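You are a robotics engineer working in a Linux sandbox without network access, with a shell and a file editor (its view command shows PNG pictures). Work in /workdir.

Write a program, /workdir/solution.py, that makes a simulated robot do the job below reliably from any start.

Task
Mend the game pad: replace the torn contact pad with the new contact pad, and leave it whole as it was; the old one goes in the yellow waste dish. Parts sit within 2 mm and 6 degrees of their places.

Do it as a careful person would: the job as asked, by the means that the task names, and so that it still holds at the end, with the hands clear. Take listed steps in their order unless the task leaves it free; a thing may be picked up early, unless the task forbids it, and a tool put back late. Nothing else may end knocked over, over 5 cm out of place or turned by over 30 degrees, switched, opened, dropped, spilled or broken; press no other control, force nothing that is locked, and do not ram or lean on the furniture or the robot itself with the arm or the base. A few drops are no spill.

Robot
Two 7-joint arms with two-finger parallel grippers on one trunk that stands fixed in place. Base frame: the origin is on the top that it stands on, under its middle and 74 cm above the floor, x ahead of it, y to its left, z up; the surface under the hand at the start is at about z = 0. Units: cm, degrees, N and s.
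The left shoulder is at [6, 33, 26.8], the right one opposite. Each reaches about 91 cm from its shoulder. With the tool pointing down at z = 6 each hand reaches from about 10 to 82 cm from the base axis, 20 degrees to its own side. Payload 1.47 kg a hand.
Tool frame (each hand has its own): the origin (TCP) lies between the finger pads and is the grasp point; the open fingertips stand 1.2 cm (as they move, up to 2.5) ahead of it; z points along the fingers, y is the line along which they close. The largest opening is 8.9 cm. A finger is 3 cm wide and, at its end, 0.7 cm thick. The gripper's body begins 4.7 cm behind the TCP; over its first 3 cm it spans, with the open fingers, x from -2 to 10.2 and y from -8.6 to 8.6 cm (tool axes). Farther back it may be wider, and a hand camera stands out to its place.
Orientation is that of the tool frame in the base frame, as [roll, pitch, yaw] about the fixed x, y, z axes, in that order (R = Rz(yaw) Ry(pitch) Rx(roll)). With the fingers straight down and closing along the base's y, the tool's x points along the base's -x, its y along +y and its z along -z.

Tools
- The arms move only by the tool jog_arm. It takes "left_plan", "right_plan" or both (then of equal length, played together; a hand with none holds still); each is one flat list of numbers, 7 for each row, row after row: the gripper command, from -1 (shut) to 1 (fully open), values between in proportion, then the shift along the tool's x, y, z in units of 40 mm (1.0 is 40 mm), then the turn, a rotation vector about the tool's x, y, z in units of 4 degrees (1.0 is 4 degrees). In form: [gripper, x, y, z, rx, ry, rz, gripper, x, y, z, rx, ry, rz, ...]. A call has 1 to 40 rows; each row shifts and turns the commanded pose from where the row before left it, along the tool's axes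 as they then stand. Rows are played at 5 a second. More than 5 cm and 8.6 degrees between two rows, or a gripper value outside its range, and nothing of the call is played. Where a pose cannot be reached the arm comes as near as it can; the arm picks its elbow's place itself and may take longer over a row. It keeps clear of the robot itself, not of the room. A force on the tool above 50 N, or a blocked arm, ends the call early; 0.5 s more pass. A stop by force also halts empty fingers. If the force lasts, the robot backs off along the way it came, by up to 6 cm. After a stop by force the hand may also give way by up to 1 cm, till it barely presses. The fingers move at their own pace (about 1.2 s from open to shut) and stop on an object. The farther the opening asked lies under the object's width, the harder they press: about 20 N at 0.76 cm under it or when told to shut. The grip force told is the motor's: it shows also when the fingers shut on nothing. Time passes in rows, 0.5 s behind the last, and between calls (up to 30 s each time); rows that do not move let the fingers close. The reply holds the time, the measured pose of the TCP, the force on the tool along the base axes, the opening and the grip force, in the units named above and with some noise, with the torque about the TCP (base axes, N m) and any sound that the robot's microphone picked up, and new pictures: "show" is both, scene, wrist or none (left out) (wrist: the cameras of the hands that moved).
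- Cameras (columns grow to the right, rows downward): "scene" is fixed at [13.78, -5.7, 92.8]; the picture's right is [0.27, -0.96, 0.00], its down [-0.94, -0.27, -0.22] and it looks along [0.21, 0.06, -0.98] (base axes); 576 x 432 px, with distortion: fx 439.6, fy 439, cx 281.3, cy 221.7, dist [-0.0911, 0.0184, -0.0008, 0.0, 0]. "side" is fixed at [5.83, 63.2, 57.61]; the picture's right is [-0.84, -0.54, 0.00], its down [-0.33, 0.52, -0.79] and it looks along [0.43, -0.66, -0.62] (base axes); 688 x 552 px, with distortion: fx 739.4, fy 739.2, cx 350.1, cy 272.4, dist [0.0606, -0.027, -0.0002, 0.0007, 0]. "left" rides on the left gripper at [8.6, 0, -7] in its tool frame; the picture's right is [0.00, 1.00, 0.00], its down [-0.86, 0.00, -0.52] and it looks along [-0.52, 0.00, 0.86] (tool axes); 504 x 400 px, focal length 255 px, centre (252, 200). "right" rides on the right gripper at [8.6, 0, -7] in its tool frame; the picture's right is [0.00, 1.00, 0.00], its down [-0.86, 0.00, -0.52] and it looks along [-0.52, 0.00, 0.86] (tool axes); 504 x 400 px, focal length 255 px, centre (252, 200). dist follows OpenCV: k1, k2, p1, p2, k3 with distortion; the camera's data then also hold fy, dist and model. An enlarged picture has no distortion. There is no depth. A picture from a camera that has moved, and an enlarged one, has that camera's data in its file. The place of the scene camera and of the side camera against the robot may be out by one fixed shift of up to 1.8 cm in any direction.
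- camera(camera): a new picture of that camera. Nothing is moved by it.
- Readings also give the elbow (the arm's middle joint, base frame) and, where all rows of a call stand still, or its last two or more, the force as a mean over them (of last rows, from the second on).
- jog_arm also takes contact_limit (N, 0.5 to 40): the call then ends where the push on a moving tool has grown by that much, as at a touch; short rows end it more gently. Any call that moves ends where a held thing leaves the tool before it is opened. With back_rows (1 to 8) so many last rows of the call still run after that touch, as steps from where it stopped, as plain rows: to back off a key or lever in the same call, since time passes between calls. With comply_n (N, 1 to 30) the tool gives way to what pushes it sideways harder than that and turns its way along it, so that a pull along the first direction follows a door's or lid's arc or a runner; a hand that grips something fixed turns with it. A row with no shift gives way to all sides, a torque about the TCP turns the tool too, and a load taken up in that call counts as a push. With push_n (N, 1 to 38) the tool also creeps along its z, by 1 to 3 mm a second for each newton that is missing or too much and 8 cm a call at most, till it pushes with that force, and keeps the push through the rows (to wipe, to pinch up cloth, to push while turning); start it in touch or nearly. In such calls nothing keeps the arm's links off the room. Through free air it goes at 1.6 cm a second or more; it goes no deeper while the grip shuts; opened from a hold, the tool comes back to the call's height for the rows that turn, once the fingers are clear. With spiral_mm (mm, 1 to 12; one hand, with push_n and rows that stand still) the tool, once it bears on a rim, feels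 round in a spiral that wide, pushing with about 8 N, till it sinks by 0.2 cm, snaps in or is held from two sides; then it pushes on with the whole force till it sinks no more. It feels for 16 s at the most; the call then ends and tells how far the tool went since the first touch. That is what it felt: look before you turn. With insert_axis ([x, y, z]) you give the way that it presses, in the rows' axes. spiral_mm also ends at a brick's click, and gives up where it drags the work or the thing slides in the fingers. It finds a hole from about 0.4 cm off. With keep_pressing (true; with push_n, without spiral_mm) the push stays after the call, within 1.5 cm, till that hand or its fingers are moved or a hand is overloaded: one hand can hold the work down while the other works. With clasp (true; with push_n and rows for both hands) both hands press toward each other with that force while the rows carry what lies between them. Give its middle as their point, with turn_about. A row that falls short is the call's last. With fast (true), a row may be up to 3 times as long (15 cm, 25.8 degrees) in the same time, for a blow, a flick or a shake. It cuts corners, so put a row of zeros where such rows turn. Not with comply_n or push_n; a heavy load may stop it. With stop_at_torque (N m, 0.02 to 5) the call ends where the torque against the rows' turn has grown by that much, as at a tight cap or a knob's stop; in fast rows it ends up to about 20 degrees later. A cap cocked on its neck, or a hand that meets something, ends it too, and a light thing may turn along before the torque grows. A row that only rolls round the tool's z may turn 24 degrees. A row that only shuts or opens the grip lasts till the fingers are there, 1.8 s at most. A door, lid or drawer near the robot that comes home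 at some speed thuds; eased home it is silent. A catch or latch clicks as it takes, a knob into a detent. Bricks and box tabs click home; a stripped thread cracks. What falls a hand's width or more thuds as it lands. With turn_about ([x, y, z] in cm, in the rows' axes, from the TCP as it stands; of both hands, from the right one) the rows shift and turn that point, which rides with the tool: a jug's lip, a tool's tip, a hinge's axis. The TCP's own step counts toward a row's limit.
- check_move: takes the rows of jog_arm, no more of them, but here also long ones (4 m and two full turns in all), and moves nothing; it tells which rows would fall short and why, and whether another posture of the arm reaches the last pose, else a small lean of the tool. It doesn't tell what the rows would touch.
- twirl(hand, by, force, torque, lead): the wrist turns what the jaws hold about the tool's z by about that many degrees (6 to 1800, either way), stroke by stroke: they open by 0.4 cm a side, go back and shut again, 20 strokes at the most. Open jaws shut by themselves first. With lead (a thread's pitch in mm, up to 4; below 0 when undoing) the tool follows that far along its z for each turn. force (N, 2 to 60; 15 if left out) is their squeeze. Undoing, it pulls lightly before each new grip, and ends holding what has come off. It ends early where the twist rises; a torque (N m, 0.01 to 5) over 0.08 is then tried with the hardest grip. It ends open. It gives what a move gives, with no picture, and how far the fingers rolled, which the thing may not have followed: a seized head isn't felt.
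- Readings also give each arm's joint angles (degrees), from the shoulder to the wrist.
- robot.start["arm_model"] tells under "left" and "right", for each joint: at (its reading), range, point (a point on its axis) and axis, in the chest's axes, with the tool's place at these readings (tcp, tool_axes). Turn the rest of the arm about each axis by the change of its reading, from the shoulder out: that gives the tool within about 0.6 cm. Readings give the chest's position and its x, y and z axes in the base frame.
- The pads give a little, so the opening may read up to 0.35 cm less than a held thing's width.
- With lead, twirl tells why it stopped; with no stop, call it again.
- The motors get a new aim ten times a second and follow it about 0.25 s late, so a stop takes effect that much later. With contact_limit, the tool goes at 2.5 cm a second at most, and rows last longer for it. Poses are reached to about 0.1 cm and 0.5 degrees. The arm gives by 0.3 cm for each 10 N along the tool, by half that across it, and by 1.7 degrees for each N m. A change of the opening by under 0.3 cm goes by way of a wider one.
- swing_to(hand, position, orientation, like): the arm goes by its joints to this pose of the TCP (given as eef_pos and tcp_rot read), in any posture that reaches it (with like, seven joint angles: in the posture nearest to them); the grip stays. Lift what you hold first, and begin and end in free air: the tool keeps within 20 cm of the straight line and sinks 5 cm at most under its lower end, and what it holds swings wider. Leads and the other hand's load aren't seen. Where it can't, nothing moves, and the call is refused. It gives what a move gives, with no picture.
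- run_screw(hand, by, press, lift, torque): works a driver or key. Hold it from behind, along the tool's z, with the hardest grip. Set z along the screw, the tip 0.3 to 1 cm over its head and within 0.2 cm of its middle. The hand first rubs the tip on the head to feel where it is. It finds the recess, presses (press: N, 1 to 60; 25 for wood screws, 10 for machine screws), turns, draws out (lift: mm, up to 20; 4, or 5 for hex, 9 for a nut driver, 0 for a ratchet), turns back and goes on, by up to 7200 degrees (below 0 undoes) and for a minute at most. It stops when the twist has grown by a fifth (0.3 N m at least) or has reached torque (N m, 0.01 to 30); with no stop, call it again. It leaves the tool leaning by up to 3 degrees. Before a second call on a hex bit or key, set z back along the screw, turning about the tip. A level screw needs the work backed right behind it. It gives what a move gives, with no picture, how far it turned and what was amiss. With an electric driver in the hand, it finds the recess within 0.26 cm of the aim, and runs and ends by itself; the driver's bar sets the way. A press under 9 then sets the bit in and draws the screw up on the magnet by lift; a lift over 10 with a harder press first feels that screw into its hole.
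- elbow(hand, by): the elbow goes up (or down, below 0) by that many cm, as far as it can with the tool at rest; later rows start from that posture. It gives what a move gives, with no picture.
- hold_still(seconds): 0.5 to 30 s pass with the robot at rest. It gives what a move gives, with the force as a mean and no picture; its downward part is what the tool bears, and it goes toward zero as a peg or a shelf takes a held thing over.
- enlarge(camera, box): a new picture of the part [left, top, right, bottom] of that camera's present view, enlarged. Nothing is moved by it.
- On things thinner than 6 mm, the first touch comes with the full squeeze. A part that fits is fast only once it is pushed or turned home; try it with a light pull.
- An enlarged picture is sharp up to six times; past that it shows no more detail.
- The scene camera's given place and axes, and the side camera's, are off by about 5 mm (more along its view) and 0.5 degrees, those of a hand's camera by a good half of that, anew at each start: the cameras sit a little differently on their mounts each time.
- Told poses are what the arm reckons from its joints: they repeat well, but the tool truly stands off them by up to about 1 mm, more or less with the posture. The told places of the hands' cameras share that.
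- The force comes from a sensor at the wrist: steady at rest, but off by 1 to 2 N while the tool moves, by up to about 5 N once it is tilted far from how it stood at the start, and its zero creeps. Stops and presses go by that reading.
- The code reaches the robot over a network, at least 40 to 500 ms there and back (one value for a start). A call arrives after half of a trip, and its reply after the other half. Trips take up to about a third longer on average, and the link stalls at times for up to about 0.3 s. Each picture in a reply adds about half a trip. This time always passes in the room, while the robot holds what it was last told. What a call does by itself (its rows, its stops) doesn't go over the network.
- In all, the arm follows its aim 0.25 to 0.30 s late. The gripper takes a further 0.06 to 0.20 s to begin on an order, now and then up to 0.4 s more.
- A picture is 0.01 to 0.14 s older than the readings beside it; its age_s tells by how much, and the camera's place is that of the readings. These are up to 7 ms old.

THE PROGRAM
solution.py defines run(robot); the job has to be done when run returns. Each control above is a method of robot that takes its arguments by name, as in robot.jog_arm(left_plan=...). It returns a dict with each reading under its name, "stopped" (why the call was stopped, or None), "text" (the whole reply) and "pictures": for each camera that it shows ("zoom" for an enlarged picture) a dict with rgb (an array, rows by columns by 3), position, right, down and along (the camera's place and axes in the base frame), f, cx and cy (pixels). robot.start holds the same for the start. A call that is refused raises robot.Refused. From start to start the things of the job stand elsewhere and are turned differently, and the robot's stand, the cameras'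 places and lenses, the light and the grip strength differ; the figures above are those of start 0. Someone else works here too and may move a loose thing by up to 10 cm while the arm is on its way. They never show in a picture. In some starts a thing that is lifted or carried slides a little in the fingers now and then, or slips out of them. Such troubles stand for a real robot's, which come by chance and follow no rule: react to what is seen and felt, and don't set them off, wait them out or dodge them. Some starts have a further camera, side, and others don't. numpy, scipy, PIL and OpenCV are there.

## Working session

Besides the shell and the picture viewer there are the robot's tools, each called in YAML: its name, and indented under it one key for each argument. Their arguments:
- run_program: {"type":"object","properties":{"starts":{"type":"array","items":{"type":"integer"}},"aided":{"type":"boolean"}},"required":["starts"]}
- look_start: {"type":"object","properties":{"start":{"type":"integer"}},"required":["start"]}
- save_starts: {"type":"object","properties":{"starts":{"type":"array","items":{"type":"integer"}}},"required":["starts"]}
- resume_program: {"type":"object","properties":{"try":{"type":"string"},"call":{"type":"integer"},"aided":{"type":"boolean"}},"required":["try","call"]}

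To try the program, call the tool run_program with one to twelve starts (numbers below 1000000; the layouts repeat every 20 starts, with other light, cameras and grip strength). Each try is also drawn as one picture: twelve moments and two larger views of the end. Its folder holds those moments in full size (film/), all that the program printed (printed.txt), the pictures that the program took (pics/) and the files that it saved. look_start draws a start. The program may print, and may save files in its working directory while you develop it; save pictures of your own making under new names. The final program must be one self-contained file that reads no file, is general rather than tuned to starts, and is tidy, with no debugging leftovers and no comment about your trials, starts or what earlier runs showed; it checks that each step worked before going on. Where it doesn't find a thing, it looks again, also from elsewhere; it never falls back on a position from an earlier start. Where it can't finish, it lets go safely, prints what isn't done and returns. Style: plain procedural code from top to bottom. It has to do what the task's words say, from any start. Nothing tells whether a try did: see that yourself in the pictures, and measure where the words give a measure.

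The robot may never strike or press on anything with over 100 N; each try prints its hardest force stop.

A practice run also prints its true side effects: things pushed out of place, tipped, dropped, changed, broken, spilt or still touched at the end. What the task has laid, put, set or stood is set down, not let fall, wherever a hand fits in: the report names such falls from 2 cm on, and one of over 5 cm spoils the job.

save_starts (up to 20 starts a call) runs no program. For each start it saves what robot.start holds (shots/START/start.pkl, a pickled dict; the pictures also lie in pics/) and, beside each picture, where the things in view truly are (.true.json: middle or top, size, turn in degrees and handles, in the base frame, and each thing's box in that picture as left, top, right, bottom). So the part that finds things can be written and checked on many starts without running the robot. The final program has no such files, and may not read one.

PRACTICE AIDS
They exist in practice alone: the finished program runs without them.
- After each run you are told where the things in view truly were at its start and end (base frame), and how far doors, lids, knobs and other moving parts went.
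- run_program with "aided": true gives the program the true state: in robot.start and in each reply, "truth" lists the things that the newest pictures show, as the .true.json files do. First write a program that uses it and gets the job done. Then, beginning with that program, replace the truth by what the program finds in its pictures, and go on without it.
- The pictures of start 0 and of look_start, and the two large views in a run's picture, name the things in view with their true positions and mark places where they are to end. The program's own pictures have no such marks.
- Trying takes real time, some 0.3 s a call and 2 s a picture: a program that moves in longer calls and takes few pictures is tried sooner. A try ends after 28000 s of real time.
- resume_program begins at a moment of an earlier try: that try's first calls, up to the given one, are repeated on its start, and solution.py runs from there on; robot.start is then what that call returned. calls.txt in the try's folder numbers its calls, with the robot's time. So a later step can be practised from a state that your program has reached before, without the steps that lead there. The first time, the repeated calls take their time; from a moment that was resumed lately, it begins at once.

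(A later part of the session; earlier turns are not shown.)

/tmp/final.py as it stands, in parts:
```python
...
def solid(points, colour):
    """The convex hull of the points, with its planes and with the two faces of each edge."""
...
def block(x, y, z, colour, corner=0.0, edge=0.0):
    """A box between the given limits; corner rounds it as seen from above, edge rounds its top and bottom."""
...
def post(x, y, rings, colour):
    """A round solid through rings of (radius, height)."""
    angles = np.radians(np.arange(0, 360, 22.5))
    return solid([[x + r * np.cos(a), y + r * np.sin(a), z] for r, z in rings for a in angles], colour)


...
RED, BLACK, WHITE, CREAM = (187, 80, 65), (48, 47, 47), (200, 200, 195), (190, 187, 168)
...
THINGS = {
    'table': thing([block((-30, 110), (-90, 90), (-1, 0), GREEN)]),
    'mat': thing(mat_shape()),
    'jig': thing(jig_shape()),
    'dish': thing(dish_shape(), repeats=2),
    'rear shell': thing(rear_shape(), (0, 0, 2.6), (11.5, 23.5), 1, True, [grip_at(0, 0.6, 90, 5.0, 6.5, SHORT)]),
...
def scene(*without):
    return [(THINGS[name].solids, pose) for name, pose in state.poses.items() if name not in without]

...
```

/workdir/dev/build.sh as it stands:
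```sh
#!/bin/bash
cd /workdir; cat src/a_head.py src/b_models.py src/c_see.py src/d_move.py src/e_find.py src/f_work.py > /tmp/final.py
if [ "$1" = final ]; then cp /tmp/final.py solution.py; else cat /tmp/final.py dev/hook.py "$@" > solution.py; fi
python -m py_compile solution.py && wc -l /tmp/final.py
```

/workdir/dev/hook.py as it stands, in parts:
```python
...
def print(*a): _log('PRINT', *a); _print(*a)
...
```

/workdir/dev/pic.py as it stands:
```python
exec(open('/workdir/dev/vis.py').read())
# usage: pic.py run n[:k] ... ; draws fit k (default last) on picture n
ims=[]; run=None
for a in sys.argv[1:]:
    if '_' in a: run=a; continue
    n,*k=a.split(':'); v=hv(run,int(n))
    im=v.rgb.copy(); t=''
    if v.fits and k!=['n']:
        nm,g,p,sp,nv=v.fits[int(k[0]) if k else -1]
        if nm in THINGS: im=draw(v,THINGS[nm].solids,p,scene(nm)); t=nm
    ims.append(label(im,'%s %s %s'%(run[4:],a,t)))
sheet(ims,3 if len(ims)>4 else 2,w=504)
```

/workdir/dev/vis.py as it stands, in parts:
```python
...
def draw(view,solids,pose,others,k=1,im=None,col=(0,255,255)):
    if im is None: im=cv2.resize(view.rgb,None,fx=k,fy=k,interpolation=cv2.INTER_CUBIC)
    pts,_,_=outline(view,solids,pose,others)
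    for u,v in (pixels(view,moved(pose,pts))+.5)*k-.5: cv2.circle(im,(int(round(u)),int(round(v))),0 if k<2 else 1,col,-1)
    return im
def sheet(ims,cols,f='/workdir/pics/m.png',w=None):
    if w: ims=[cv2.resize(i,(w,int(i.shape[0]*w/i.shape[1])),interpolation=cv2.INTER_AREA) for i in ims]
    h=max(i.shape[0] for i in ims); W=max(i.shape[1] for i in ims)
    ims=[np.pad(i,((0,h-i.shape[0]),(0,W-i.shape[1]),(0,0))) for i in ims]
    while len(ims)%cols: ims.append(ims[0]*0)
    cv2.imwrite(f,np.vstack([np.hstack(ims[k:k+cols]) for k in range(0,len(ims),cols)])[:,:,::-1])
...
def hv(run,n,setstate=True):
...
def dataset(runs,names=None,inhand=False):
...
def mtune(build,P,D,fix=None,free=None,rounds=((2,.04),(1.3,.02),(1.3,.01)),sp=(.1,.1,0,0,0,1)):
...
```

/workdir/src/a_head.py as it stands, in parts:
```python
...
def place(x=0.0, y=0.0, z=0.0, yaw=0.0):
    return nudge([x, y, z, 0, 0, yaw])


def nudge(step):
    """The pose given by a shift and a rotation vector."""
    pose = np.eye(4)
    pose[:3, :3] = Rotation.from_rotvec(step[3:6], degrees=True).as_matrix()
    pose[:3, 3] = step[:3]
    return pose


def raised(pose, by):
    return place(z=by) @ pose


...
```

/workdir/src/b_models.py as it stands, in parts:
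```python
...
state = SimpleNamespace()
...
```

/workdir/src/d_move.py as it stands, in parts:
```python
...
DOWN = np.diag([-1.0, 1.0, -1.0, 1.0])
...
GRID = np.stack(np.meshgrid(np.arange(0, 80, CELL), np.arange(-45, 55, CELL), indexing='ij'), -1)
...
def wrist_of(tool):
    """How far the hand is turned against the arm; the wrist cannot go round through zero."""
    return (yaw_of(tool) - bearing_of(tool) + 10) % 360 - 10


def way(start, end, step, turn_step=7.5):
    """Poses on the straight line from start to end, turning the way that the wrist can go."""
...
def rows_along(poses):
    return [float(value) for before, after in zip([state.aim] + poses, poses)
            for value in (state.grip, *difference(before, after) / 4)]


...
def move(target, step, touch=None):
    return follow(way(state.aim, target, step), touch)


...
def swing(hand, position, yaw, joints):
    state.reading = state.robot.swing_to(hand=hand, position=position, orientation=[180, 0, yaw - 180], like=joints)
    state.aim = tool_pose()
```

```bash
cd /workdir && ls runs | tail -11 | tr '\n' ' ' && python dev/sum.py 023 | cut -c1-1100
```

```text
022_start25 023_start20 023_start22 023_start23 023_start24 023_start26 023_start27 023_start28 023_start29 023_start30 023_start31 023_start20 OK | low v053 new pad share 0.05  | new pad: it is not between the fingers; trying again | SEARCH new pad t=261 j3=17 | END t=475 cpu=20
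023_start22 FAILED | cell: it slipped out of the fingers; trying again | SEARCH cell t=98 j3=8 | board: it slipped out of the fingers; trying again | SEARCH board t=330 j3=-2 | board: it slipped out of the fingers; trying again | SEARCH board t=354 j3=-6 | board: it slipped out of the fingers; trying again | SEARCH board t=377 j3=-4 | board: it slipped out of the fingers; trying again | SEARCH board t=403 j3=-2 | board: the fingers do not hold it; trying again | SEARCH board t=428 j3=-1 | board: the fingers met something; trying again | SEARCH board t=449 j3=-2 | board: the fingers do not hold it; trying again | SEARCH board t=475 j3=-4 | board: the fingers do not hold it; trying again | SEARCH board t=501 j3=-18 | board: the fingers do not hold it; trying again | SEARCH board t=526 j3=-32 | board: the fingers do not hold it; trying again | Stopped: the board could not be brought to its place. Not done: fit the new pad and close the game pad | END t=553 cpu=29
023_start23 OK | board: .33 .43 .59 .64 .03 +.03  | END t=599 cpu=20
023_start24 FAILED | left motor: .06 +.06 .07S  | low v082 cell share 0.36  | low v082 cell share 0.35  | slid cell seat v082 | SEARCH cell t=502 j3=1 | low v088 cell share 0.38  | low v088 cell share 0.35  | slid cell seat v088 | SEARCH cell t=541 j3=3 | low v094 cell share 0.35  | low v094 cell share 0.35  | slid cell seat v094 | SEARCH cell t=580 j3=8 | low v100 cell share 0.37  | low v100 cell share 0.37  | slid cell seat v100 | SEARCH cell t=619 j3=12 | low v106 cell share 0.33  | low v106 cell share 0.35  | slid cell seat v106 | SEARCH cell t=658 j3=14 | low v112 cell share 0.38  | low v112 cell share 0.35  | slid cell seat v112 | SEARCH cell t=696 j3=16 | low v118 cell share 0.36  | low v118 cell share 0.37  | slid cell seat v118 | SEARCH cell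 t=734 j3=17 | low v124 cell share 0.37  | low v124 cell share 0.36  | slid cell seat v124 | SEARCH cell t=774 j3=18 | low v130 cell share 0.38  | low v130 cell share 0.37  | slid cell seat v130 | SEARCH cell t=813 j3=19 | low v136 cell share 0.36  | low v136 cell share 0.36  | slid cell seat v136 | Stopped: the cell could not be brought 
023_start26 FAILED | low v014 rear shell share 0.46  | slid rear shell aside v014 | SEARCH rear shell t=74 j3=-19 | slid left motor aside v032 | SEARCH left motor t=160 j3=13 | board: it slipped out of the fingers; trying again | SEARCH board t=307 j3=-10 | frame: .06 +.05 .04 +.01S  | low v084 left key share 0.00  | SEARCH left key t=433 j3=17 | Stopped: the left key lies where the fingers cannot grip it. Not done: fit the new pad and close the game pad | END t=448 cpu=23
023_start27 OK | END t=484 cpu=19
023_start28 OK | right motor: it slipped out of the fingers; trying again | SEARCH right motor t=355 j3=3 | slid right motor seat v070 | SEARCH right motor t=395 j3=22 | low v092 cell share 0.35  | low v092 cell share 0.36  | slid cell seat v092 | SEARCH cell t=526 j3=17 | low v098 cell share 0.36  | low v098 cell share 0.36  | slid cell seat v098 | SEARCH cell t=561 j3=19 | low v104 cell share 0.41  | low v104 cell share 0.44  | slid cell seat v104 | SEARCH cell t=596 j3=20 | low v110 cell share 0.38  | low v110 cell share 0.38  | slid cell seat v110 | SEARCH cell t=632 j3=21 | low v116 cell share 0.43  | low v116 cell share 0.43  | slid cell seat v116 | SEARCH cell t=668 j3=22 | low v122 cell share 0.41  | low v122 cell share 0.39  | slid cell seat v122 | SEARCH cell t=704 j3=23 | low v128 cell share 0.36  | low v128 cell share 0.35  | slid cell seat v128 | SEARCH cell t=740 j3=23 | low v134 cell share 0.42  | low v134 cell share 0.42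  | slid cell seat v134 | SEARCH cell t=775 j3=24 | END t=839 cpu=35
023_start29 OK | slid torn pad dish v049 | SEARCH torn pad t=230 j3=-28 | slid new pad seat v056 | low v057 new pad share 0.47  | SEARCH new pad t=265 j3=-51 | left key: .41 .42 .00S  | low v090 cell share 0.45  | low v090 cell share 0.42  | rear shell: .81 .78 .02S  | END t=476 cpu=23
023_start30 FAILED | right key: .47 .43 .06S  | left key: .14 +.00 .02S  | slid rear shell seat v086 | SEARCH rear shell t=643 j3=-17 | slid rear shell seat v092 | SEARCH rear shell t=690 j3=-9 | slid rear shell seat v098 | SEARCH rear shell t=738 j3=-3 | slid rear shell seat v104 | SEARCH rear shell t=785 j3=3 | slid rear shell seat v110 | SEARCH rear shell t=832 j3=9 | slid rear shell seat v116 | SEARCH rear shell t=879 j3=13 | slid rear shell seat v122 | SEARCH rear shell t=927 j3=19 | slid rear shell seat v128 | SEARCH rear shell t=972 j3=24 | slid rear shell seat v134 | SEARCH rear shell t=1018 j3=29 | Stopped: the rear shell could not be brought to its place. Not done: fit the new pad and close the game pad | END t=1064 cpu=38
023_start31 FAILED | slid torn pad dish v049 | SEARCH torn pad t=230 j3=8 | low v066 right motor share 0.02  | SEARCH right motor t=311 j3=15 | Stopped: the right motor lies where the fingers cannot grip it. Not done: fit the new pad and close the game pad | END t=326 cpu=18
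```

```bash
cd /workdir && python dev/pic.py 023_start24 82:0 023_start30 86:0 86:1 023_start29 56:0 56:1 57:0; grep -h "v086 rear\|v092 rear\|v014 rear" runs/023_start30/log.txt | cut -c1-140;  grep -h "v056 \|v057 \|v049 " runs/023_start29/log.txt | cut -c1-140; grep -n "bring board seat" -A40 runs/023_start22/log.txt | cut -c1-150
```

```text
        fit v014 rear shell share 0.98 (38.31 29.37 4.90 y0.4 t0.1) [-0.08 -0.05 -0.00 | -0.0 0.0 0.2]  
        fit v014 rear shell share 0.98 (38.31 29.38 4.86 y0.3 t0.3) [-0.08 -0.04 -0.03 | 0.1 0.1 0.2]  
      fit v086 rear shell share 0.93 (26.80 5.91 4.87 y-0.4 t0.3) [-0.06 -0.21 0.00 | -0.0 -0.0 -0.3]  
      fit v086 rear shell share 0.92 (26.79 5.89 4.94 y-0.1 t0.3) [-0.07 -0.23 0.07 | -0.0 -0.0 -0.0]  
      fit v092 rear shell share 0.92 (26.86 5.96 4.91 y0.3 t0.3) [-0.07 -0.19 0.00 | -0.0 -0.0 -0.1]  
      fit v092 rear shell share 0.90 (26.85 5.95 4.94 y0.3 t0.3) [-0.07 -0.20 0.03 | 0.0 -0.0 -0.0]  
        fit v049 torn pad share 0.62 (39.48 -16.25 4.54 y-60.9 t0.3) [-0.06 -0.06 0.00 | -0.0 0.0 0.1]  
        fit v049 torn pad share 0.86 (39.63 -16.18 4.43 y-61.0 t5.0) [-0.04 0.11 -0.11 | 5.3 -0.0 0.0]  
      fit v056 new pad share 0.65 (31.97 10.55 4.64 y0.8 t0.3) [-0.05 -0.01 0.00 | -0.0 0.0 0.5]  
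      fit v056 new pad share 0.81 (31.98 10.65 4.56 y0.8 t3.3) [-0.05 0.10 -0.08 | 3.0 -0.1 0.5]  
        fit v057 new pad share 0.51 (27.57 22.05 4.69 y0.5 t0.3) [-0.00 0.00 0.00 | -0.0 -0.0 0.2]  LOW
        fit v057 new pad share 0.47 (27.57 21.95 4.78 y0.4 t2.1) [-0.01 -0.10 0.09 | -2.1 -0.0 0.2]  LOW
227:bring board seat t=314 j3=-4
228-  fit v061 board share 0.81 (28.45 29.51 1.20 y0.2 t0.0) [0.01 -0.00 0.00 | 0.0 0.0 -0.0]  
229-  pick board True t=317 j3=-22
230-    move t=322 touch 4 ok off -0.00 -0.01 0.03 F [0.0, 0.3, 0.3] o 4.91  
231-    fit v062 board share 0.79 (28.44 29.50 1.20 y0.2 t0.0) [-0.01 -0.01 0.00 | 0.0 0.0 -0.0]  
232-    -> True o=3.59 g=22 F=[-0.3, 0.3, 1.0] tool (28.44 29.50 3.43 y90.1 t0.3)
233-  carry (26.89 6.04 2.90 y0.4 t0.0) t=325 j3=-24
234-    move t=328 touch None STOP off 0.31 4.25 -0.05 F [0.7, 0.6, 0.1] o 2.81  stopped in row 12 (left hand): the held thing left the tool; the comm
235-  PRINT board: it slipped out of the fingers; trying again
236-  search board t=330 j3=-2
237-    fit v065 board share 0.76 (28.13 18.99 0.78 y8.6 t3.7) [-0.03 -0.16 0.78 | -3.7 0.3 -1.4]  
238-    fit v065 board share 0.48 (28.08 18.99 0.67 y-172.0 t2.5) [0.08 0.16 0.67 | 2.4 -0.4 -2.0]  LOW
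239-    fit v065 board share 0.55 (28.23 18.93 0.92 y6.7 t0.0) [0.08 -0.07 0.00 | 0.0 0.0 -2.0]  
240-  pick board True t=341 j3=9
241-    move t=350 touch 4 ok off 0.06 0.03 -0.05 F [-0.4, 0.0, 0.2] o 4.89  
242-    fit v066 board share 0.64 (28.09 19.06 0.92 y9.0 t0.0) [-0.12 0.15 0.00 | 0.0 0.0 2.3]  
243-    move t=352 touch None STOP off 0.25 -0.06 0.46 F [0.5, 0.6, 1.2] o 2.55  stopped in row 1 (left hand): the held thing left the tool; the comma
244-  PRINT board: it slipped out of the fingers; trying again
245-  search board t=354 j3=-6
246-    fit v069 board share 0.75 (28.07 18.76 0.75 y11.8 t3.8) [0.08 -0.17 0.75 | -3.7 0.4 1.8]  
247-    fit v069 board share 0.40 (27.78 18.82 0.25 y-170.6 t3.8) [0.20 0.07 0.25 | 0.1 -3.8 -0.6]  LOW
248-    fit v069 board share 0.54 (28.19 18.71 0.92 y9.9 t0.0) [0.10 -0.08 0.00 | 0.0 0.0 -1.9]  
249-  pick board True t=364 j3=11
250-    move t=373 touch 4 ok off 0.04 0.02 -0.02 F [0.0, 0.1, 0.4] o 4.89  
251-    fit v070 board share 0.64 (28.02 18.87 0.92 y12.2 t0.0) [-0.14 0.19 0.00 | 0.0 0.0 2.4]  
252-    move t=376 touch None STOP off 0.34 -0.08 0.48 F [0.2, 0.4, 0.0] o 2.65  stopped in row 1 (left hand): the held thing left the tool; the comma
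253-  PRINT board: it slipped out of the fingers; trying again
254-  search board t=377 j3=-4
255-    fit v073 board share 0.75 (28.00 18.60 0.81 y11.9 t3.9) [0.05 -0.26 0.81 | -3.9 0.4 1.9]  
256-    fit v073 board share 0.31 (27.62 18.39 0.16 y-167.0 t7.3) [0.36 0.41 0.16 | 5.5 -4.8 2.8]  LOW
257-    fit v073 board share 0.54 (28.07 18.57 0.92 y9.8 t0.0) [0.06 -0.05 0.00 | 0.0 0.0 -2.1]  
258-  pick board True t=388 j3=13
259-    move t=397 touch 4 ok off 0.02 -0.03 -0.00 F [0.1, -0.3, 0.1] o 4.84  
260-    fit v074 board share 0.63 (27.92 18.70 0.92 y11.9 t0.0) [-0.12 0.16 0.00 | 0.0 0.0 2.1]  
261-    -> True o=3.59 g=22 F=[1.5, 1.4, 2.6] tool (28.12 18.53 3.24 y99.6 t0.3)
262-  carry (26.89 6.04 2.90 y0.4 t0.0) t=399 j3=-3
263-    move t=401 touch None STOP off 1.20 12.66 -1.53 F [0.6, 0.4, -0.3] o 2.76  stopped in row 4 (left hand): the held thing left the tool; the com
264-  PRINT board: it slipped out of the fingers; trying again
265-  search board t=403 j3=-2
266-    fit v077 board share 0.76 (27.25 18.09 0.83 y34.2 t4.4) [0.16 -0.34 0.83 | -3.6 2.6 4.1]  
267-    fit v077 board share 0.40 (27.02 17.98 0.26 y-148.5 t6.1) [0.10 0.32 0.26 | -1.8 -5.9 1.6]  LOW
```

View /workdir/pics/m.png

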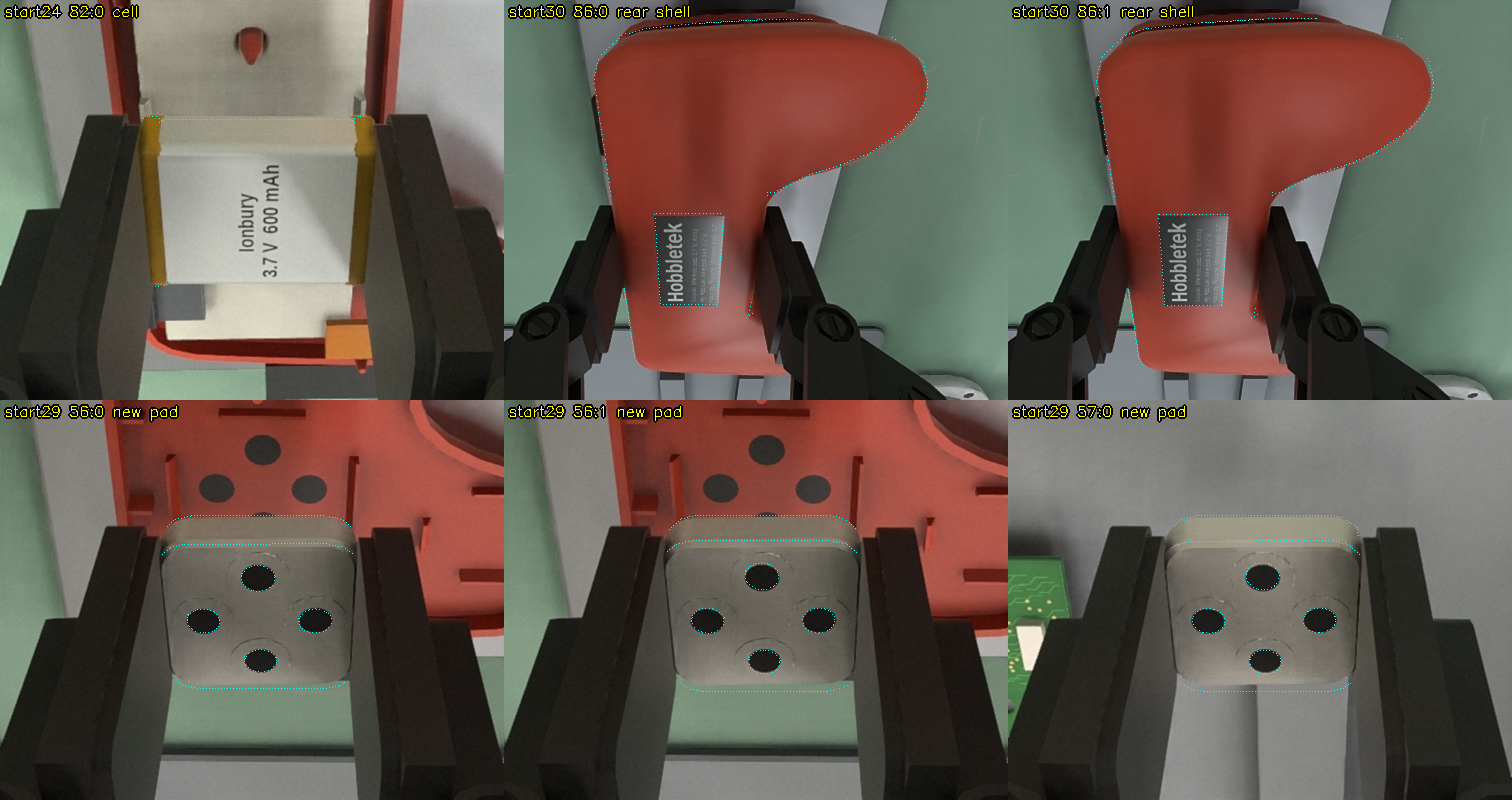

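```bash
cd /workdir && grep -B5 -A12 "board: it slipped" runs/023_start26/log.txt | cut -c1-150; echo; grep -B3 -A6 "cell: it slipped" runs/023_start22/log.txt | cut -c1-150; echo; grep -B3 -A6 "motor: it slipped" runs/023_start28/log.txt | cut -c1-150; echo; tail -12 runs/023_start26/log.txt | cut -c1-190; tail -12 runs/023_start31/log.txt | cut -c1-190; grep -A5 "v014 rear" runs/023_start26/log.txt | cut -c1-150 | head -5;  grep  "v032 left m" runs/023_start26/log.txt | cut -c1-150; grep "v070 right m" runs/023_start28/log.txt | cut -c1-150
```

```text
    move t=301 touch 4 ok off -0.03 0.01 0.02 F [0.2, 0.3, 0.7] o 4.88  
    fit v061 board share 0.77 (38.37 29.59 1.20 y-0.1 t0.0) [0.00 0.00 0.00 | 0.0 0.0 -0.1]  
    -> True o=3.60 g=28 F=[0.0, 0.6, 0.9] tool (38.34 29.60 3.43 y90.1 t0.1)
  carry (36.89 6.14 2.90 y0.3 t0.0) t=303 j3=-15
    move t=305 touch None STOP off 1.21 19.08 -0.08 F [-0.2, 0.2, 0.7] o 2.77  stopped in row 7 (left hand): the held thing left the tool; the command
  PRINT board: it slipped out of the fingers; trying again
  search board t=307 j3=-10
    fit v064 board share 0.70 (38.26 29.54 1.20 y-0.5 t0.5) [0.07 -0.45 0.00 | -0.0 -0.5 -0.5]  
    fit v064 board share 0.52 (38.29 29.54 1.23 y179.7 t0.8) [-0.10 0.45 0.03 | 0.3 0.7 -0.3]  LOW
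    fit v064 board share 0.70 (38.26 29.55 1.20 y-0.5 t0.0) [-0.00 0.00 0.00 | 0.0 0.0 0.0]  
  pick board True t=317 j3=0
    move t=326 touch 4 ok off 0.03 -0.02 0.03 F [0.2, 0.1, 0.8] o 4.88  
    fit v065 board share 0.80 (38.26 29.61 1.20 y-0.5 t0.0) [0.00 0.07 0.00 | 0.0 0.0 -0.1]  
    -> True o=3.60 g=27 F=[-0.1, 0.0, 0.8] tool (38.30 29.53 3.45 y89.6 t0.1)
  carry (36.89 6.14 2.90 y0.3 t0.0) t=328 j3=-11
    kept_in_hand t=331 j3=8
      fit v066 board share 0.90 (36.79 6.06 4.81 y0.5 t0.4) [-0.10 -0.04 0.00 | 0.0 0.0 0.2]  
      fit v066 board share 0.90 (36.79 6.10 4.73 y0.4 t0.3) [-0.10 0.00 -0.08 | 0.1 -0.1 0.1]  

        -> True
      -> True
    move t=95 touch 3 STOP off -0.07 -0.01 1.55 F [-0.1, 0.1, 0.4] o 2.44  stopped in row 3 (left hand): the held thing left the tool; the commanded p
  PRINT cell: it slipped out of the fingers; trying again
  search cell t=98 j3=8
    fit v021 cell share 0.84 (37.96 6.08 0.01 y-0.3 t1.2) [0.25 -0.08 0.01 | 1.0 -0.7 -0.3]  
    fit v021 cell share 0.83 (37.96 6.08 0.01 y179.8 t1.1) [-0.25 0.08 0.01 | -0.9 0.7 -0.2]  
    fit v021 cell share 0.42 (37.99 5.81 0.21 y88.9 t5.5) [-0.13 -0.49 0.21 | -2.4 -4.9 -1.0]  LOW
    fit v021 cell share 0.39 (37.95 5.90 0.14 y-89.2 t3.9) [0.04 0.45 0.14 | -0.7 -3.9 0.9]  LOW
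    fit v021 cell share 0.29 (37.78 6.07 -0.13 y11.2 t5.4) [-0.17 -0.00 -0.13 | -5.4 0.7 -18.8]  LOW

    -> True o=1.61 g=22 F=[0.2, -0.1, 0.0] tool (19.95 1.02 2.98 y0.6 t0.4)
  carry (28.06 5.79 2.20 y-0.5 t0.0) t=350 j3=4
    move t=353 touch None STOP off -6.11 -3.61 -0.07 F [-0.4, 0.3, -0.2] o 0.72  stopped in row 8 (left hand): the held thing left the tool; the comma
  PRINT right motor: it slipped out of the fingers; trying again
  search right motor t=355 j3=3
    fit v068 right motor share 0.79 (19.93 1.02 0.01 y0.9 t1.4) [0.16 -0.07 0.01 | -1.3 -0.5 0.9]  
    fit v068 right motor share 0.28 (21.66 0.97 0.10 y177.9 t2.8) [0.20 0.13 0.10 | 1.9 2.1 -2.0]  LOW
    fit v068 right motor share 0.81 (19.91 1.06 -0.00 y1.5 t0.0) [-0.01 0.03 0.00 | 0.0 0.0 0.6]  
  pick right motor True t=368 j3=42
    move t=380 touch 4 ok off 0.01 -0.03 -0.03 F [-0.1, -0.5, 0.0] o 3.0  

    fit v087 left key share 0.87 (51.50 13.43 0.05 y-11.4 t1.0) [-0.06 -0.01 0.05 | -1.0 -0.0 -1.4]  
    fit v087 left key share 0.40 (51.82 13.14 0.09 y101.3 t1.9) [-0.10 -0.03 0.09 | -1.9 0.2 1.3]  LOW
    fit v087 left key share 0.34 (51.84 13.11 -0.06 y23.7 t3.9) [0.15 -0.40 -0.06 | 3.0 -2.5 3.6]  LOW
    fit v087 left key share 0.86 (51.50 13.43 0.05 y-11.6 t1.0) [-0.04 -0.04 0.05 | -1.0 -0.3 28.4]  
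    fit v087 left key share 0.38 (51.83 13.64 0.07 y-124.3 t4.5) [-0.02 0.05 0.07 | -4.4 -1.1 -4.2]  LOW
    fit v087 left key share 0.39 (52.04 13.61 0.05 y-156.6 t4.5) [-0.31 -0.07 0.05 | 0.2 4.5 3.4]  LOW
    fit v087 left key share 0.38 (52.34 12.97 0.02 y133.7 t1.0) [-0.56 -0.26 0.02 | -0.8 -0.6 3.7]  LOW
    fit v087 left key share 0.39 (52.53 13.32 0.16 y-70.9 t6.4) [0.31 1.14 0.16 | 5.6 -3.1 -1.1]  LOW
    fit v087 left key share 0.87 (51.53 13.47 -0.00 y-11.7 t0.0) [0.02 0.04 0.00 | 0.0 0.0 -0.2]  
  pick left key True t=445 j3=22
PRINT Stopped: the left key lies where the fingers cannot grip it. Not done: fit the new pad and close the game pad
END t=448 cpu=23
bring right motor seat t=308 j3=7
  fit v066 right motor share 0.02 (15.12 -3.97 -0.00 y0.1 t0.0) [-0.02 0.01 0.00 | 0.0 0.0 -0.0]  LOW
  search right motor t=311 j3=15
    fit v069 right motor share 0.81 (6.60 -4.67 0.01 y0.3 t0.7) [0.05 -0.03 0.01 | -0.6 -0.3 0.3]  
    fit v069 right motor share 0.88 (6.59 -4.65 -0.00 y0.4 t0.0) [-0.01 0.02 0.00 | 0.0 0.0 0.1]  
  pick right motor True t=323 j3=61
    unreach left hand would fall short: row 5, 6, 7, 8, 9, 10 (row 5: the arm would meet the robot's body; short by 0.1 cm
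    unreach left hand would fall short: row 2 (row 2: the arm would meet the robot's body; short by 3.4 cm and 0.0 degrees
    unreach left hand would fall short: row 5, 6, 7, 8, 9, 10 (row 5: the arm would meet the robot's body; short by 0.1 cm
    unreach left hand would fall short: row 2 (row 2: the arm would meet the robot's body; short by 3.4 cm and 0.0 degrees
PRINT Stopped: the right motor lies where the fingers cannot grip it. Not done: fit the new pad and close the game pad
END t=326 cpu=18
        fit v014 rear shell share 0.46 (48.30 29.52 4.83 y0.3 t0.3) [-0.27 -0.12 0.00 | -0.0 0.0 0.0]  LOW
        fit v014 rear shell share 0.97 (48.47 29.63 4.16 y0.5 t0.8) [-0.10 -0.03 -0.68 | 0.5 0.1 0.2]  
        -> False
      -> False
    move t=69 touch 4 ok off -0.02 -0.06 0.08 F [0.1, 0.0, 0.7] o 5.02  
        fit v032 left motor share 0.87 (48.75 16.13 4.55 y0.2 t0.3) [-0.26 0.08 0.00 | 0.0 0.0 0.0]  
        fit v032 left motor share 0.98 (48.87 16.13 4.35 y0.2 t2.4) [-0.14 0.08 -0.20 | -0.0 2.2 0.1]  
      fit v070 right motor share 0.83 (27.76 5.79 4.54 y-0.5 t0.3) [-0.33 -0.04 0.00 | 0.0 0.0 -0.4]  
      fit v070 right motor share 0.89 (28.10 5.81 4.22 y-0.7 t1.7) [0.01 -0.02 -0.32 | 0.1 -1.8 -0.6]  
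```

```bash
cd /workdir && cat dev/places.py; sed -n 1,60p dev/kin.py; head -c 600 runs/023_start27/calls.txt; ls runs/023_start27 | grep -v '^v[0-9]'
```

```text
exec(open('/workdir/dev/vis.py').read())
exec(open('/workdir/src/d_move.py').read()); exec(open('/workdir/src/e_find.py').read()); exec(open('/workdir/src/f_work.py').read())
ims=[]
for s in range(20):
    t=json.load(open(glob.glob('shots/%d/pics/*scene*.true.json'%s)[0])); t=t if isinstance(t,list) else t.get('things',t)
    T={x['name']:x for x in t}
    for f in glob.glob('shots/%d/pics/*.true.json'%s):
        t=json.load(open(f)); t=t if isinstance(t,list) else t.get('things',t)
        for x in t: T.setdefault(x['name'],x)
    m=T['parts mat']['centre']; J=place(m[0]-.2,m[1]-23.5)
    state.poses={'table':np.eye(4),'jig':J,'mat':place(*m[:2]),'dish':place(*T['waste dish']['centre'][:2],0,T['waste dish']['yaw']),'new pad':place(*T['new contact pad']['centre'][:2],0,T['new contact pad']['yaw'])}
    for n in COVERING+['torn pad']: state.poses[n]=seat_of(n)
    state.strange=np.maximum(GRID[...,0]-J[0,3]-16.7,0)*1.4*(abs(GRID[...,1]-J[1,3])<27)+.5*(np.linalg.norm(GRID-SHOULDER,axis=2)<7)
    for n in COVERING:
        g=possible_grips(n,seat_of(n))[0]; state.held=inverse(g.hold); state.room=g.opening
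        tool_pose=lambda: g.tool
        for goal in free_places(n):
            if has_room(goal@g.hold,[g.opening],n): break
        state.poses[n]=goal
    P=np.stack(np.meshgrid(np.arange(58,5,-.2),np.arange(52,-30,-.2),indexing='ij'),-1)
    d,o,c,_=cast(scene(),np.array([30,0,2e4]),(lambda r:r/np.linalg.norm(r,axis=1,keepdims=True))(np.c_[P.reshape(-1,2),np.zeros(P.size//2)]-[30,0,2e4]))
    im=c.reshape(*P.shape[:2],3).astype(np.uint8); im[(on_grid(state.strange,P.reshape(-1,2))>0).reshape(P.shape[:2])]=230
    im[abs(np.linalg.norm(P-SHOULDER,axis=2)-21)<.15]=0
    ims.append(label(im,str(s)))
sheet(ims,4)
import sys; sys.path.insert(0,'/workdir/dev')
from off import *
from scipy.spatial.transform import Rotation as Rot
def fk(m,q):
    R=np.eye(3); t=np.array([0,0,26.8]); pts=[];axs=[]
    for p,a,a0,qq in zip(m['point'],m['axis'],m['at'],q):
        p=np.array(p);a=np.array(a)/np.linalg.norm(a)
        pts.append(R@p+t); axs.append(R@a)
        r=Rot.from_rotvec(a*np.radians(qq-a0)).as_matrix()
        t=R@(p-r@p)+t; R=R@r
    return R@m['tcp']+t, R@np.array(m['tool_axes']).T, np.array(pts),np.array(axs)
1 2.1 s swing_to
2 4.6 s swing_to
3 4.8 s check_move
4 6.8 s jog_arm
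5 7.0 s camera
6 8.4 s check_move
7 10.7 s jog_arm
8 10.9 s enlarge
9 11.3 s check_move
10 14.6 s jog_arm
11 14.9 s enlarge
12 15.2 s check_move
13 20.9 s jog_arm
14 21.2 s enlarge
15 22.4 s check_move
16 25.8 s jog_arm
17 26.0 s enlarge
18 26.3 s check_move
19 29.5 s jog_arm
20 29.7 s enlarge
21 32.1 s check_move
22 35.9 s jog_arm
23 36.2 s enlarge
24 36.5 s check_move
25 39.6 s jog_arm
26 39.9 s enlarge
27 42.0 s check_move
28 45.2 s jog_arm
29 45.4 s enlarge
30 45.7 s check_move
31 49.1 s jog_arm
32 49.3 s enlarge
33 50.8 calls.txt
end.pkl
film
film.png
log.txt
pics
printed.txt
solution.py
```

```bash
cd /workdir && cat > dev/e17.py <<'EOF'

def run(robot):
    vars(state).update(robot=robot, reading=robot.start, grip=1.0, load=None, steady=True, snapped=0, survey=[], seats={},
                       poses={'table': np.eye(4)}, lens=np.eye(4), tint=np.zeros(3), strange=np.zeros(GRID.shape[:2]))
    swing('right', [46.3, -35.1, 47.1], 340, [-3, -8, 0, 85, 0, 103, -163])
    swing('left', [38.6, 14.2, 30.1], 90, [30, -20, 0, 125, 0, 75, -60])
    move(place(30, 6, 8, 90) @ DOWN, 3)
    out = open('map.txt', 'w')
    def test(x, y, h, lean):
        tool = place(x, y, 0.5, h) @ DOWN @ nudge([0, 0, 0, 0, lean, 0]) @ place(1.2 * np.sign(lean), 0, -2.45)
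        if not 0 < wrist_of(tool) < 335: return 'w'
        poses = way(state.aim, raised(tool, 5), 5.0, 20.0) + [tool]
        t = robot.check_move(left_plan=rows_along(poses))['text']
        if 'every row' in t: return '#'
        last = str(len(poses)) in re.findall(r'\d+', t.split('(')[0])
        return ('b' if 'body' in t else 'j') if last else '+'
    for h, lean in ((90, 0), (270, 0), (180, 0), (0, 0), (180, -30), (0, 30), (90, 30), (90, -30)):
        ys = range(45, -21, -5) if lean == 0 and h != 0 else range(15, -16, -5)
        out.write('h %d lean %d y from %d\n' % (h, lean, ys[0]))
        for x in ((26, 22, 18, 14, 11, 8, 5) if lean == 0 else (11, 8, 5, 2)):
            out.write('%3d %s\n' % (x, ''.join(test(x, y, h, lean) for y in ys))); out.flush()
EOF
cat src/a_head.py src/b_models.py src/c_see.py src/d_move.py dev/e17.py > solution.py
```

```text
(no output)
```

run_program:
  starts: [11]
  aided: true

```text
start 11: the program ran to its end; ended at 183 s after 416 calls; force stops 0; side effects: none; picture: runs/024_start11/film.png
truly, at the start (base frame, cm): new contact pad middle [35.2, 1.8, 0.3], turned 164.0 degrees; game pad front shell middle [25.2, 6.0, 2.9], turned -90.0 degrees; shoulder key middle [29.1, 9.8, 3.1], turned -90.0 degrees; shoulder key middle [29.1, 2.2, 3.1], turned -90.0 degrees; game pad rear shell middle [25.2, 6.0, 3.7], turned -90.0 degrees; yellow waste dish top [22.9, -14.8, 0.4], turned 121.0 degrees; game pad leaflet middle [53.6, 6.0, 13.3], turned -90.0 degrees; waste dish middle [22.9, -14.8, 1.2], turned 121.0 degrees; parts mat middle [27.2, 29.5, 0.6], turned -90.0 degrees
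truly, at the end (base frame, cm): new contact pad middle [35.2, 1.8, 0.3], turned 164.0 degrees; game pad front shell middle [25.2, 6.0, 2.9], turned -90.0 degrees; shoulder key middle [29.1, 9.8, 3.1], turned -90.0 degrees; shoulder key middle [29.1, 2.2, 3.1], turned -90.0 degrees; game pad rear shell middle [25.2, 6.0, 3.7], turned -90.0 degrees; game pad leaflet middle [53.6, 6.0, 13.3], turned -90.0 degrees; waste dish middle [22.9, -14.8, 1.2], turned 121.0 degrees; parts mat middle [27.2, 29.5, 0.6], turned -90.0 degrees
```

```bash
cd /workdir && dev/build.sh; cat runs/024_start11/map.txt
```

```text
1104 /tmp/final.py
h 90 lean 0 y from 45
 26 ##############
 22 ##jjb#########
 18 bbjjjb########
 14 jjjjjj#######+
 11 jjjjjjb##b###+
  8 jjjjjjb#bbb##+
  5 wwjjjjb#bbb##+
h 270 lean 0 y from 45
 26 ###########www
 22 ##jjb#####wwww
 18 jjjbjj##wwwwww
 14 jjjjjjwwwwwwww
 11 jjjjjwwwwwwwww
  8 jjjjwwwwwwwwww
  5 jjjjjb##bbj##j
h 180 lean 0 y from 45
 26 ##############
 22 ##jjb#########
 18 jjjjjb########
 14 jjjjjj########
 11 jjjjjjb######j
  8 jjjjjjb#####+j
  5 jjjjjjb#bbb#+j
h 0 lean 0 y from 15
 26 #######
 22 #######
 18 #######
 14 #######
 11 ###b###
  8 b##b###
  5 b#bbb##
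h 180 lean -30 y from 15
 11 #######
  8 #######
  5 ##b#b##
  2 #bbbbb#
h 0 lean 30 y from 15
 11 #######
  8 #######
  5 ##bbb##
  2 #bbbbb#
h 90 lean 30 y from 15
 11 b+#bb##
  8 b+bbb##
  5 b+bbbb#
  2 bbbbbb#
h 90 lean -30 y from 15
 11 ##bb++j
  8 ##bb+jj
  5 bbbbjjj
  2 bbbbbjj
```

```bash
cd /workdir; tail -16 runs/023_start30/log.txt | cut -c1-140; grep -m1 -A9 "bring rear shell seat" runs/023_start30/log.txt | cut -c1-140; cat > /tmp/t4.py <<'EOF'
exec(open('/workdir/dev/vis.py').read())
ims=[]
for n,k in ((85,-1),(86,0)):
    v=hv('023_start30',n); nm,g,p,sp,nv=v.fits[k]
    im=draw(v,THINGS[nm].solids,p,scene(nm),k=2)
    if n==86: im=draw(v,THINGS[nm].solids,g,scene(nm),k=2,im=im,col=(255,255,0))
    ims.append(im[:,130:880])
sheet(ims,2)
EOF
python /tmp/t4.py
```

```text
    fit v138 rear shell share 0.86 (38.59 29.49 0.40 y-0.0 t0.0) [0.01 -0.02 0.00 | 0.0 0.0 -0.0]  
  pick rear shell True t=1031 j3=46
    move t=1044 touch 4 ok off 0.04 -0.01 0.03 F [0.0, 0.1, 0.2] o 7.17  
    fit v139 rear shell share 0.96 (38.53 29.53 0.40 y0.1 t0.0) [-0.06 0.05 0.00 | 0.0 0.0 0.2]  
    -> True o=5.01 g=18 F=[-0.2, 0.4, 0.9] tool (38.63 29.47 3.29 y90.0 t0.1)
  carry (26.94 6.07 2.60 y0.2 t0.0) t=1046 j3=37
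    kept_in_hand t=1050 j3=66
      fit v140 rear shell share 0.93 (26.87 5.92 4.79 y-0.1 t0.2) [-0.06 -0.16 0.00 | 0.0 0.0 -0.1]  
      fit v140 rear shell share 0.93 (26.87 5.91 4.83 y-0.0 t0.3) [-0.07 -0.17 0.04 | 0.1 -0.0 -0.1]  
      -> True
    -> True
  insert t=1052 j3=67
    move t=1056 touch 3 STOP off 0.01 -0.14 0.46 F [1.0, -3.4, -3.5] o 5.01 HEARD: SNAP 
    -> True
PRINT Stopped: the rear shell could not be brought to its place. Not done: fit the new pad and close the game pad
END t=1064 cpu=38
bring rear shell seat t=610 j3=8
  fit v084 rear shell share 0.98 (38.37 29.47 0.40 y0.3 t0.0) [-0.02 -0.03 0.00 | 0.0 0.0 0.0]  
  pick rear shell True t=614 j3=-19
    move t=622 touch 4 ok off -0.00 -0.03 0.00 F [-0.2, 0.2, 0.5] o 7.11  
    fit v085 rear shell share 0.97 (38.38 29.54 0.40 y0.2 t0.0) [0.01 0.06 0.00 | 0.0 0.0 -0.1]  
    -> True o=5.01 g=17 F=[-0.4, 0.0, 0.6] tool (38.37 29.45 3.26 y90.3 t0.2)
  carry (26.94 6.07 2.60 y0.2 t0.0) t=626 j3=-19
    kept_in_hand t=629 j3=9
      fit v086 rear shell share 0.93 (26.80 5.91 4.87 y-0.4 t0.3) [-0.06 -0.21 0.00 | -0.0 -0.0 -0.3]  
      fit v086 rear shell share 0.92 (26.79 5.89 4.94 y-0.1 t0.3) [-0.07 -0.23 0.07 | -0.0 -0.0 -0.0]  
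```

View /workdir/pics/m.png

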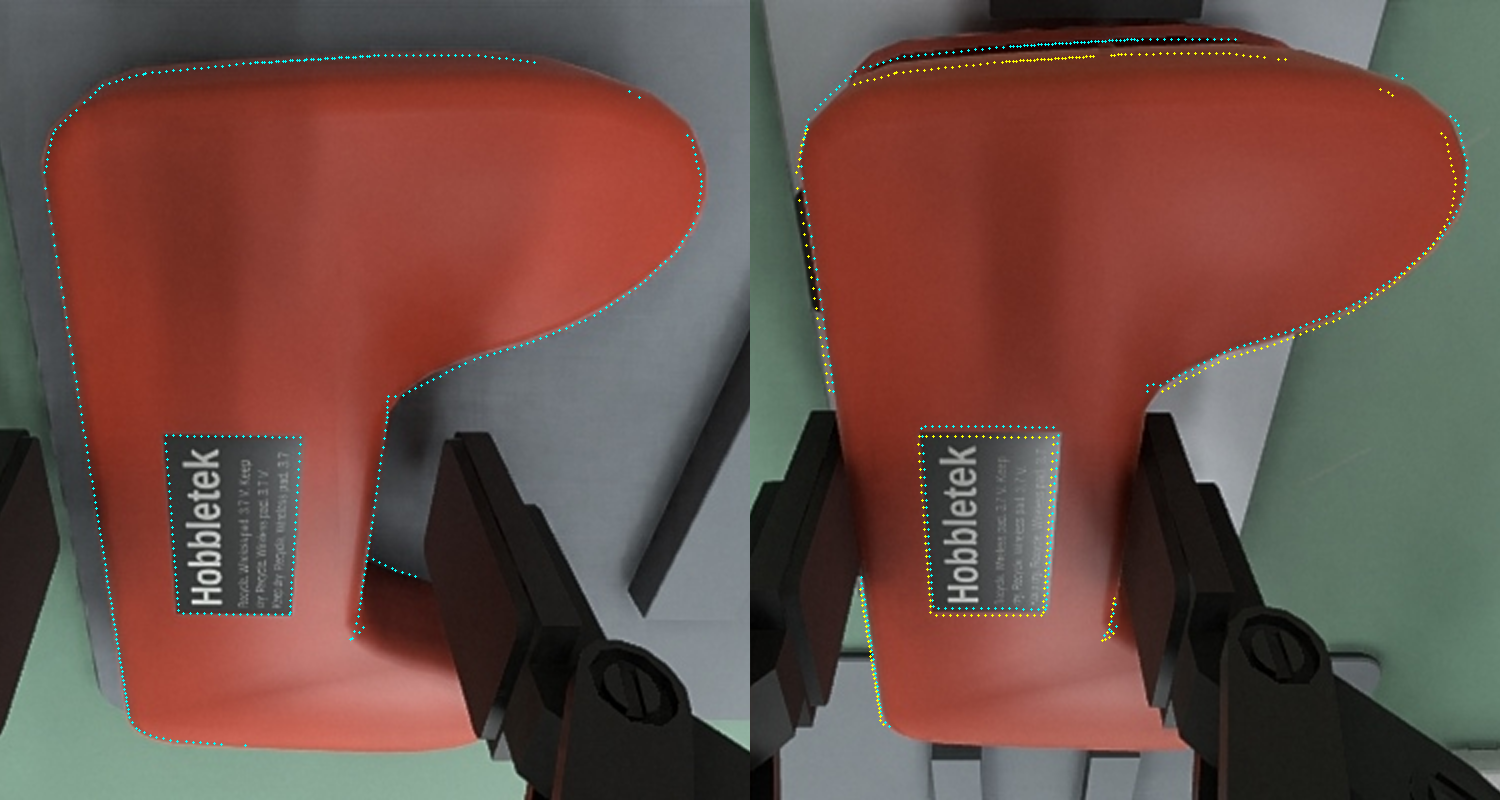

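```bash
cd /workdir && cat > /tmp/t3.py <<'EOF'
exec(open('/workdir/dev/vis.py').read())
R=['022_start21','022_start25','023_start29','023_start27','023_start30','023_start31']
D=[d for d in dataset(R,['new pad']) if len(d.views)==1][::3][:7]+dataset(R,['new pad'],True)[::3][:6]
print(len(D))
def build(P):
    dots = [post(x*P['d'], y*P['d'], [(P['r'], 0.3), (P['r'], P['h']+.01)], BLACK) for x, y in ((1, 0), (-1, 0), (0, 1), (0, -1))]
    w=P['w']
    a=block((-w,w), (-w,w), (0, P['h']-P['e']), WHITE, P['c']).corners; b=block((-w,w), (-w,w), (0.05, P['h']), WHITE, P['c'], P['e']).corners
    return [solid(np.r_[a,b],WHITE)] + dots
mtune(build,dict(w=1.4,d=.8,r=.235,h=.6,c=.45,e=.12),D,None)
EOF
OMP_NUM_THREADS=1 python /tmp/t3.py
```

```text
13
share 0.82 score 0.488 {'w': 1.4, 'd': 0.8, 'r': 0.235, 'h': 0.6, 'c': 0.49, 'e': 0.12}
share 0.82 score 0.467 {'w': 1.4, 'd': 0.82, 'r': 0.255, 'h': 0.6, 'c': 0.47, 'e': 0.12}
share 0.82 score 0.476 {'w': 1.4, 'd': 0.81, 'r': 0.245, 'h': 0.6, 'c': 0.47, 'e': 0.12}
```

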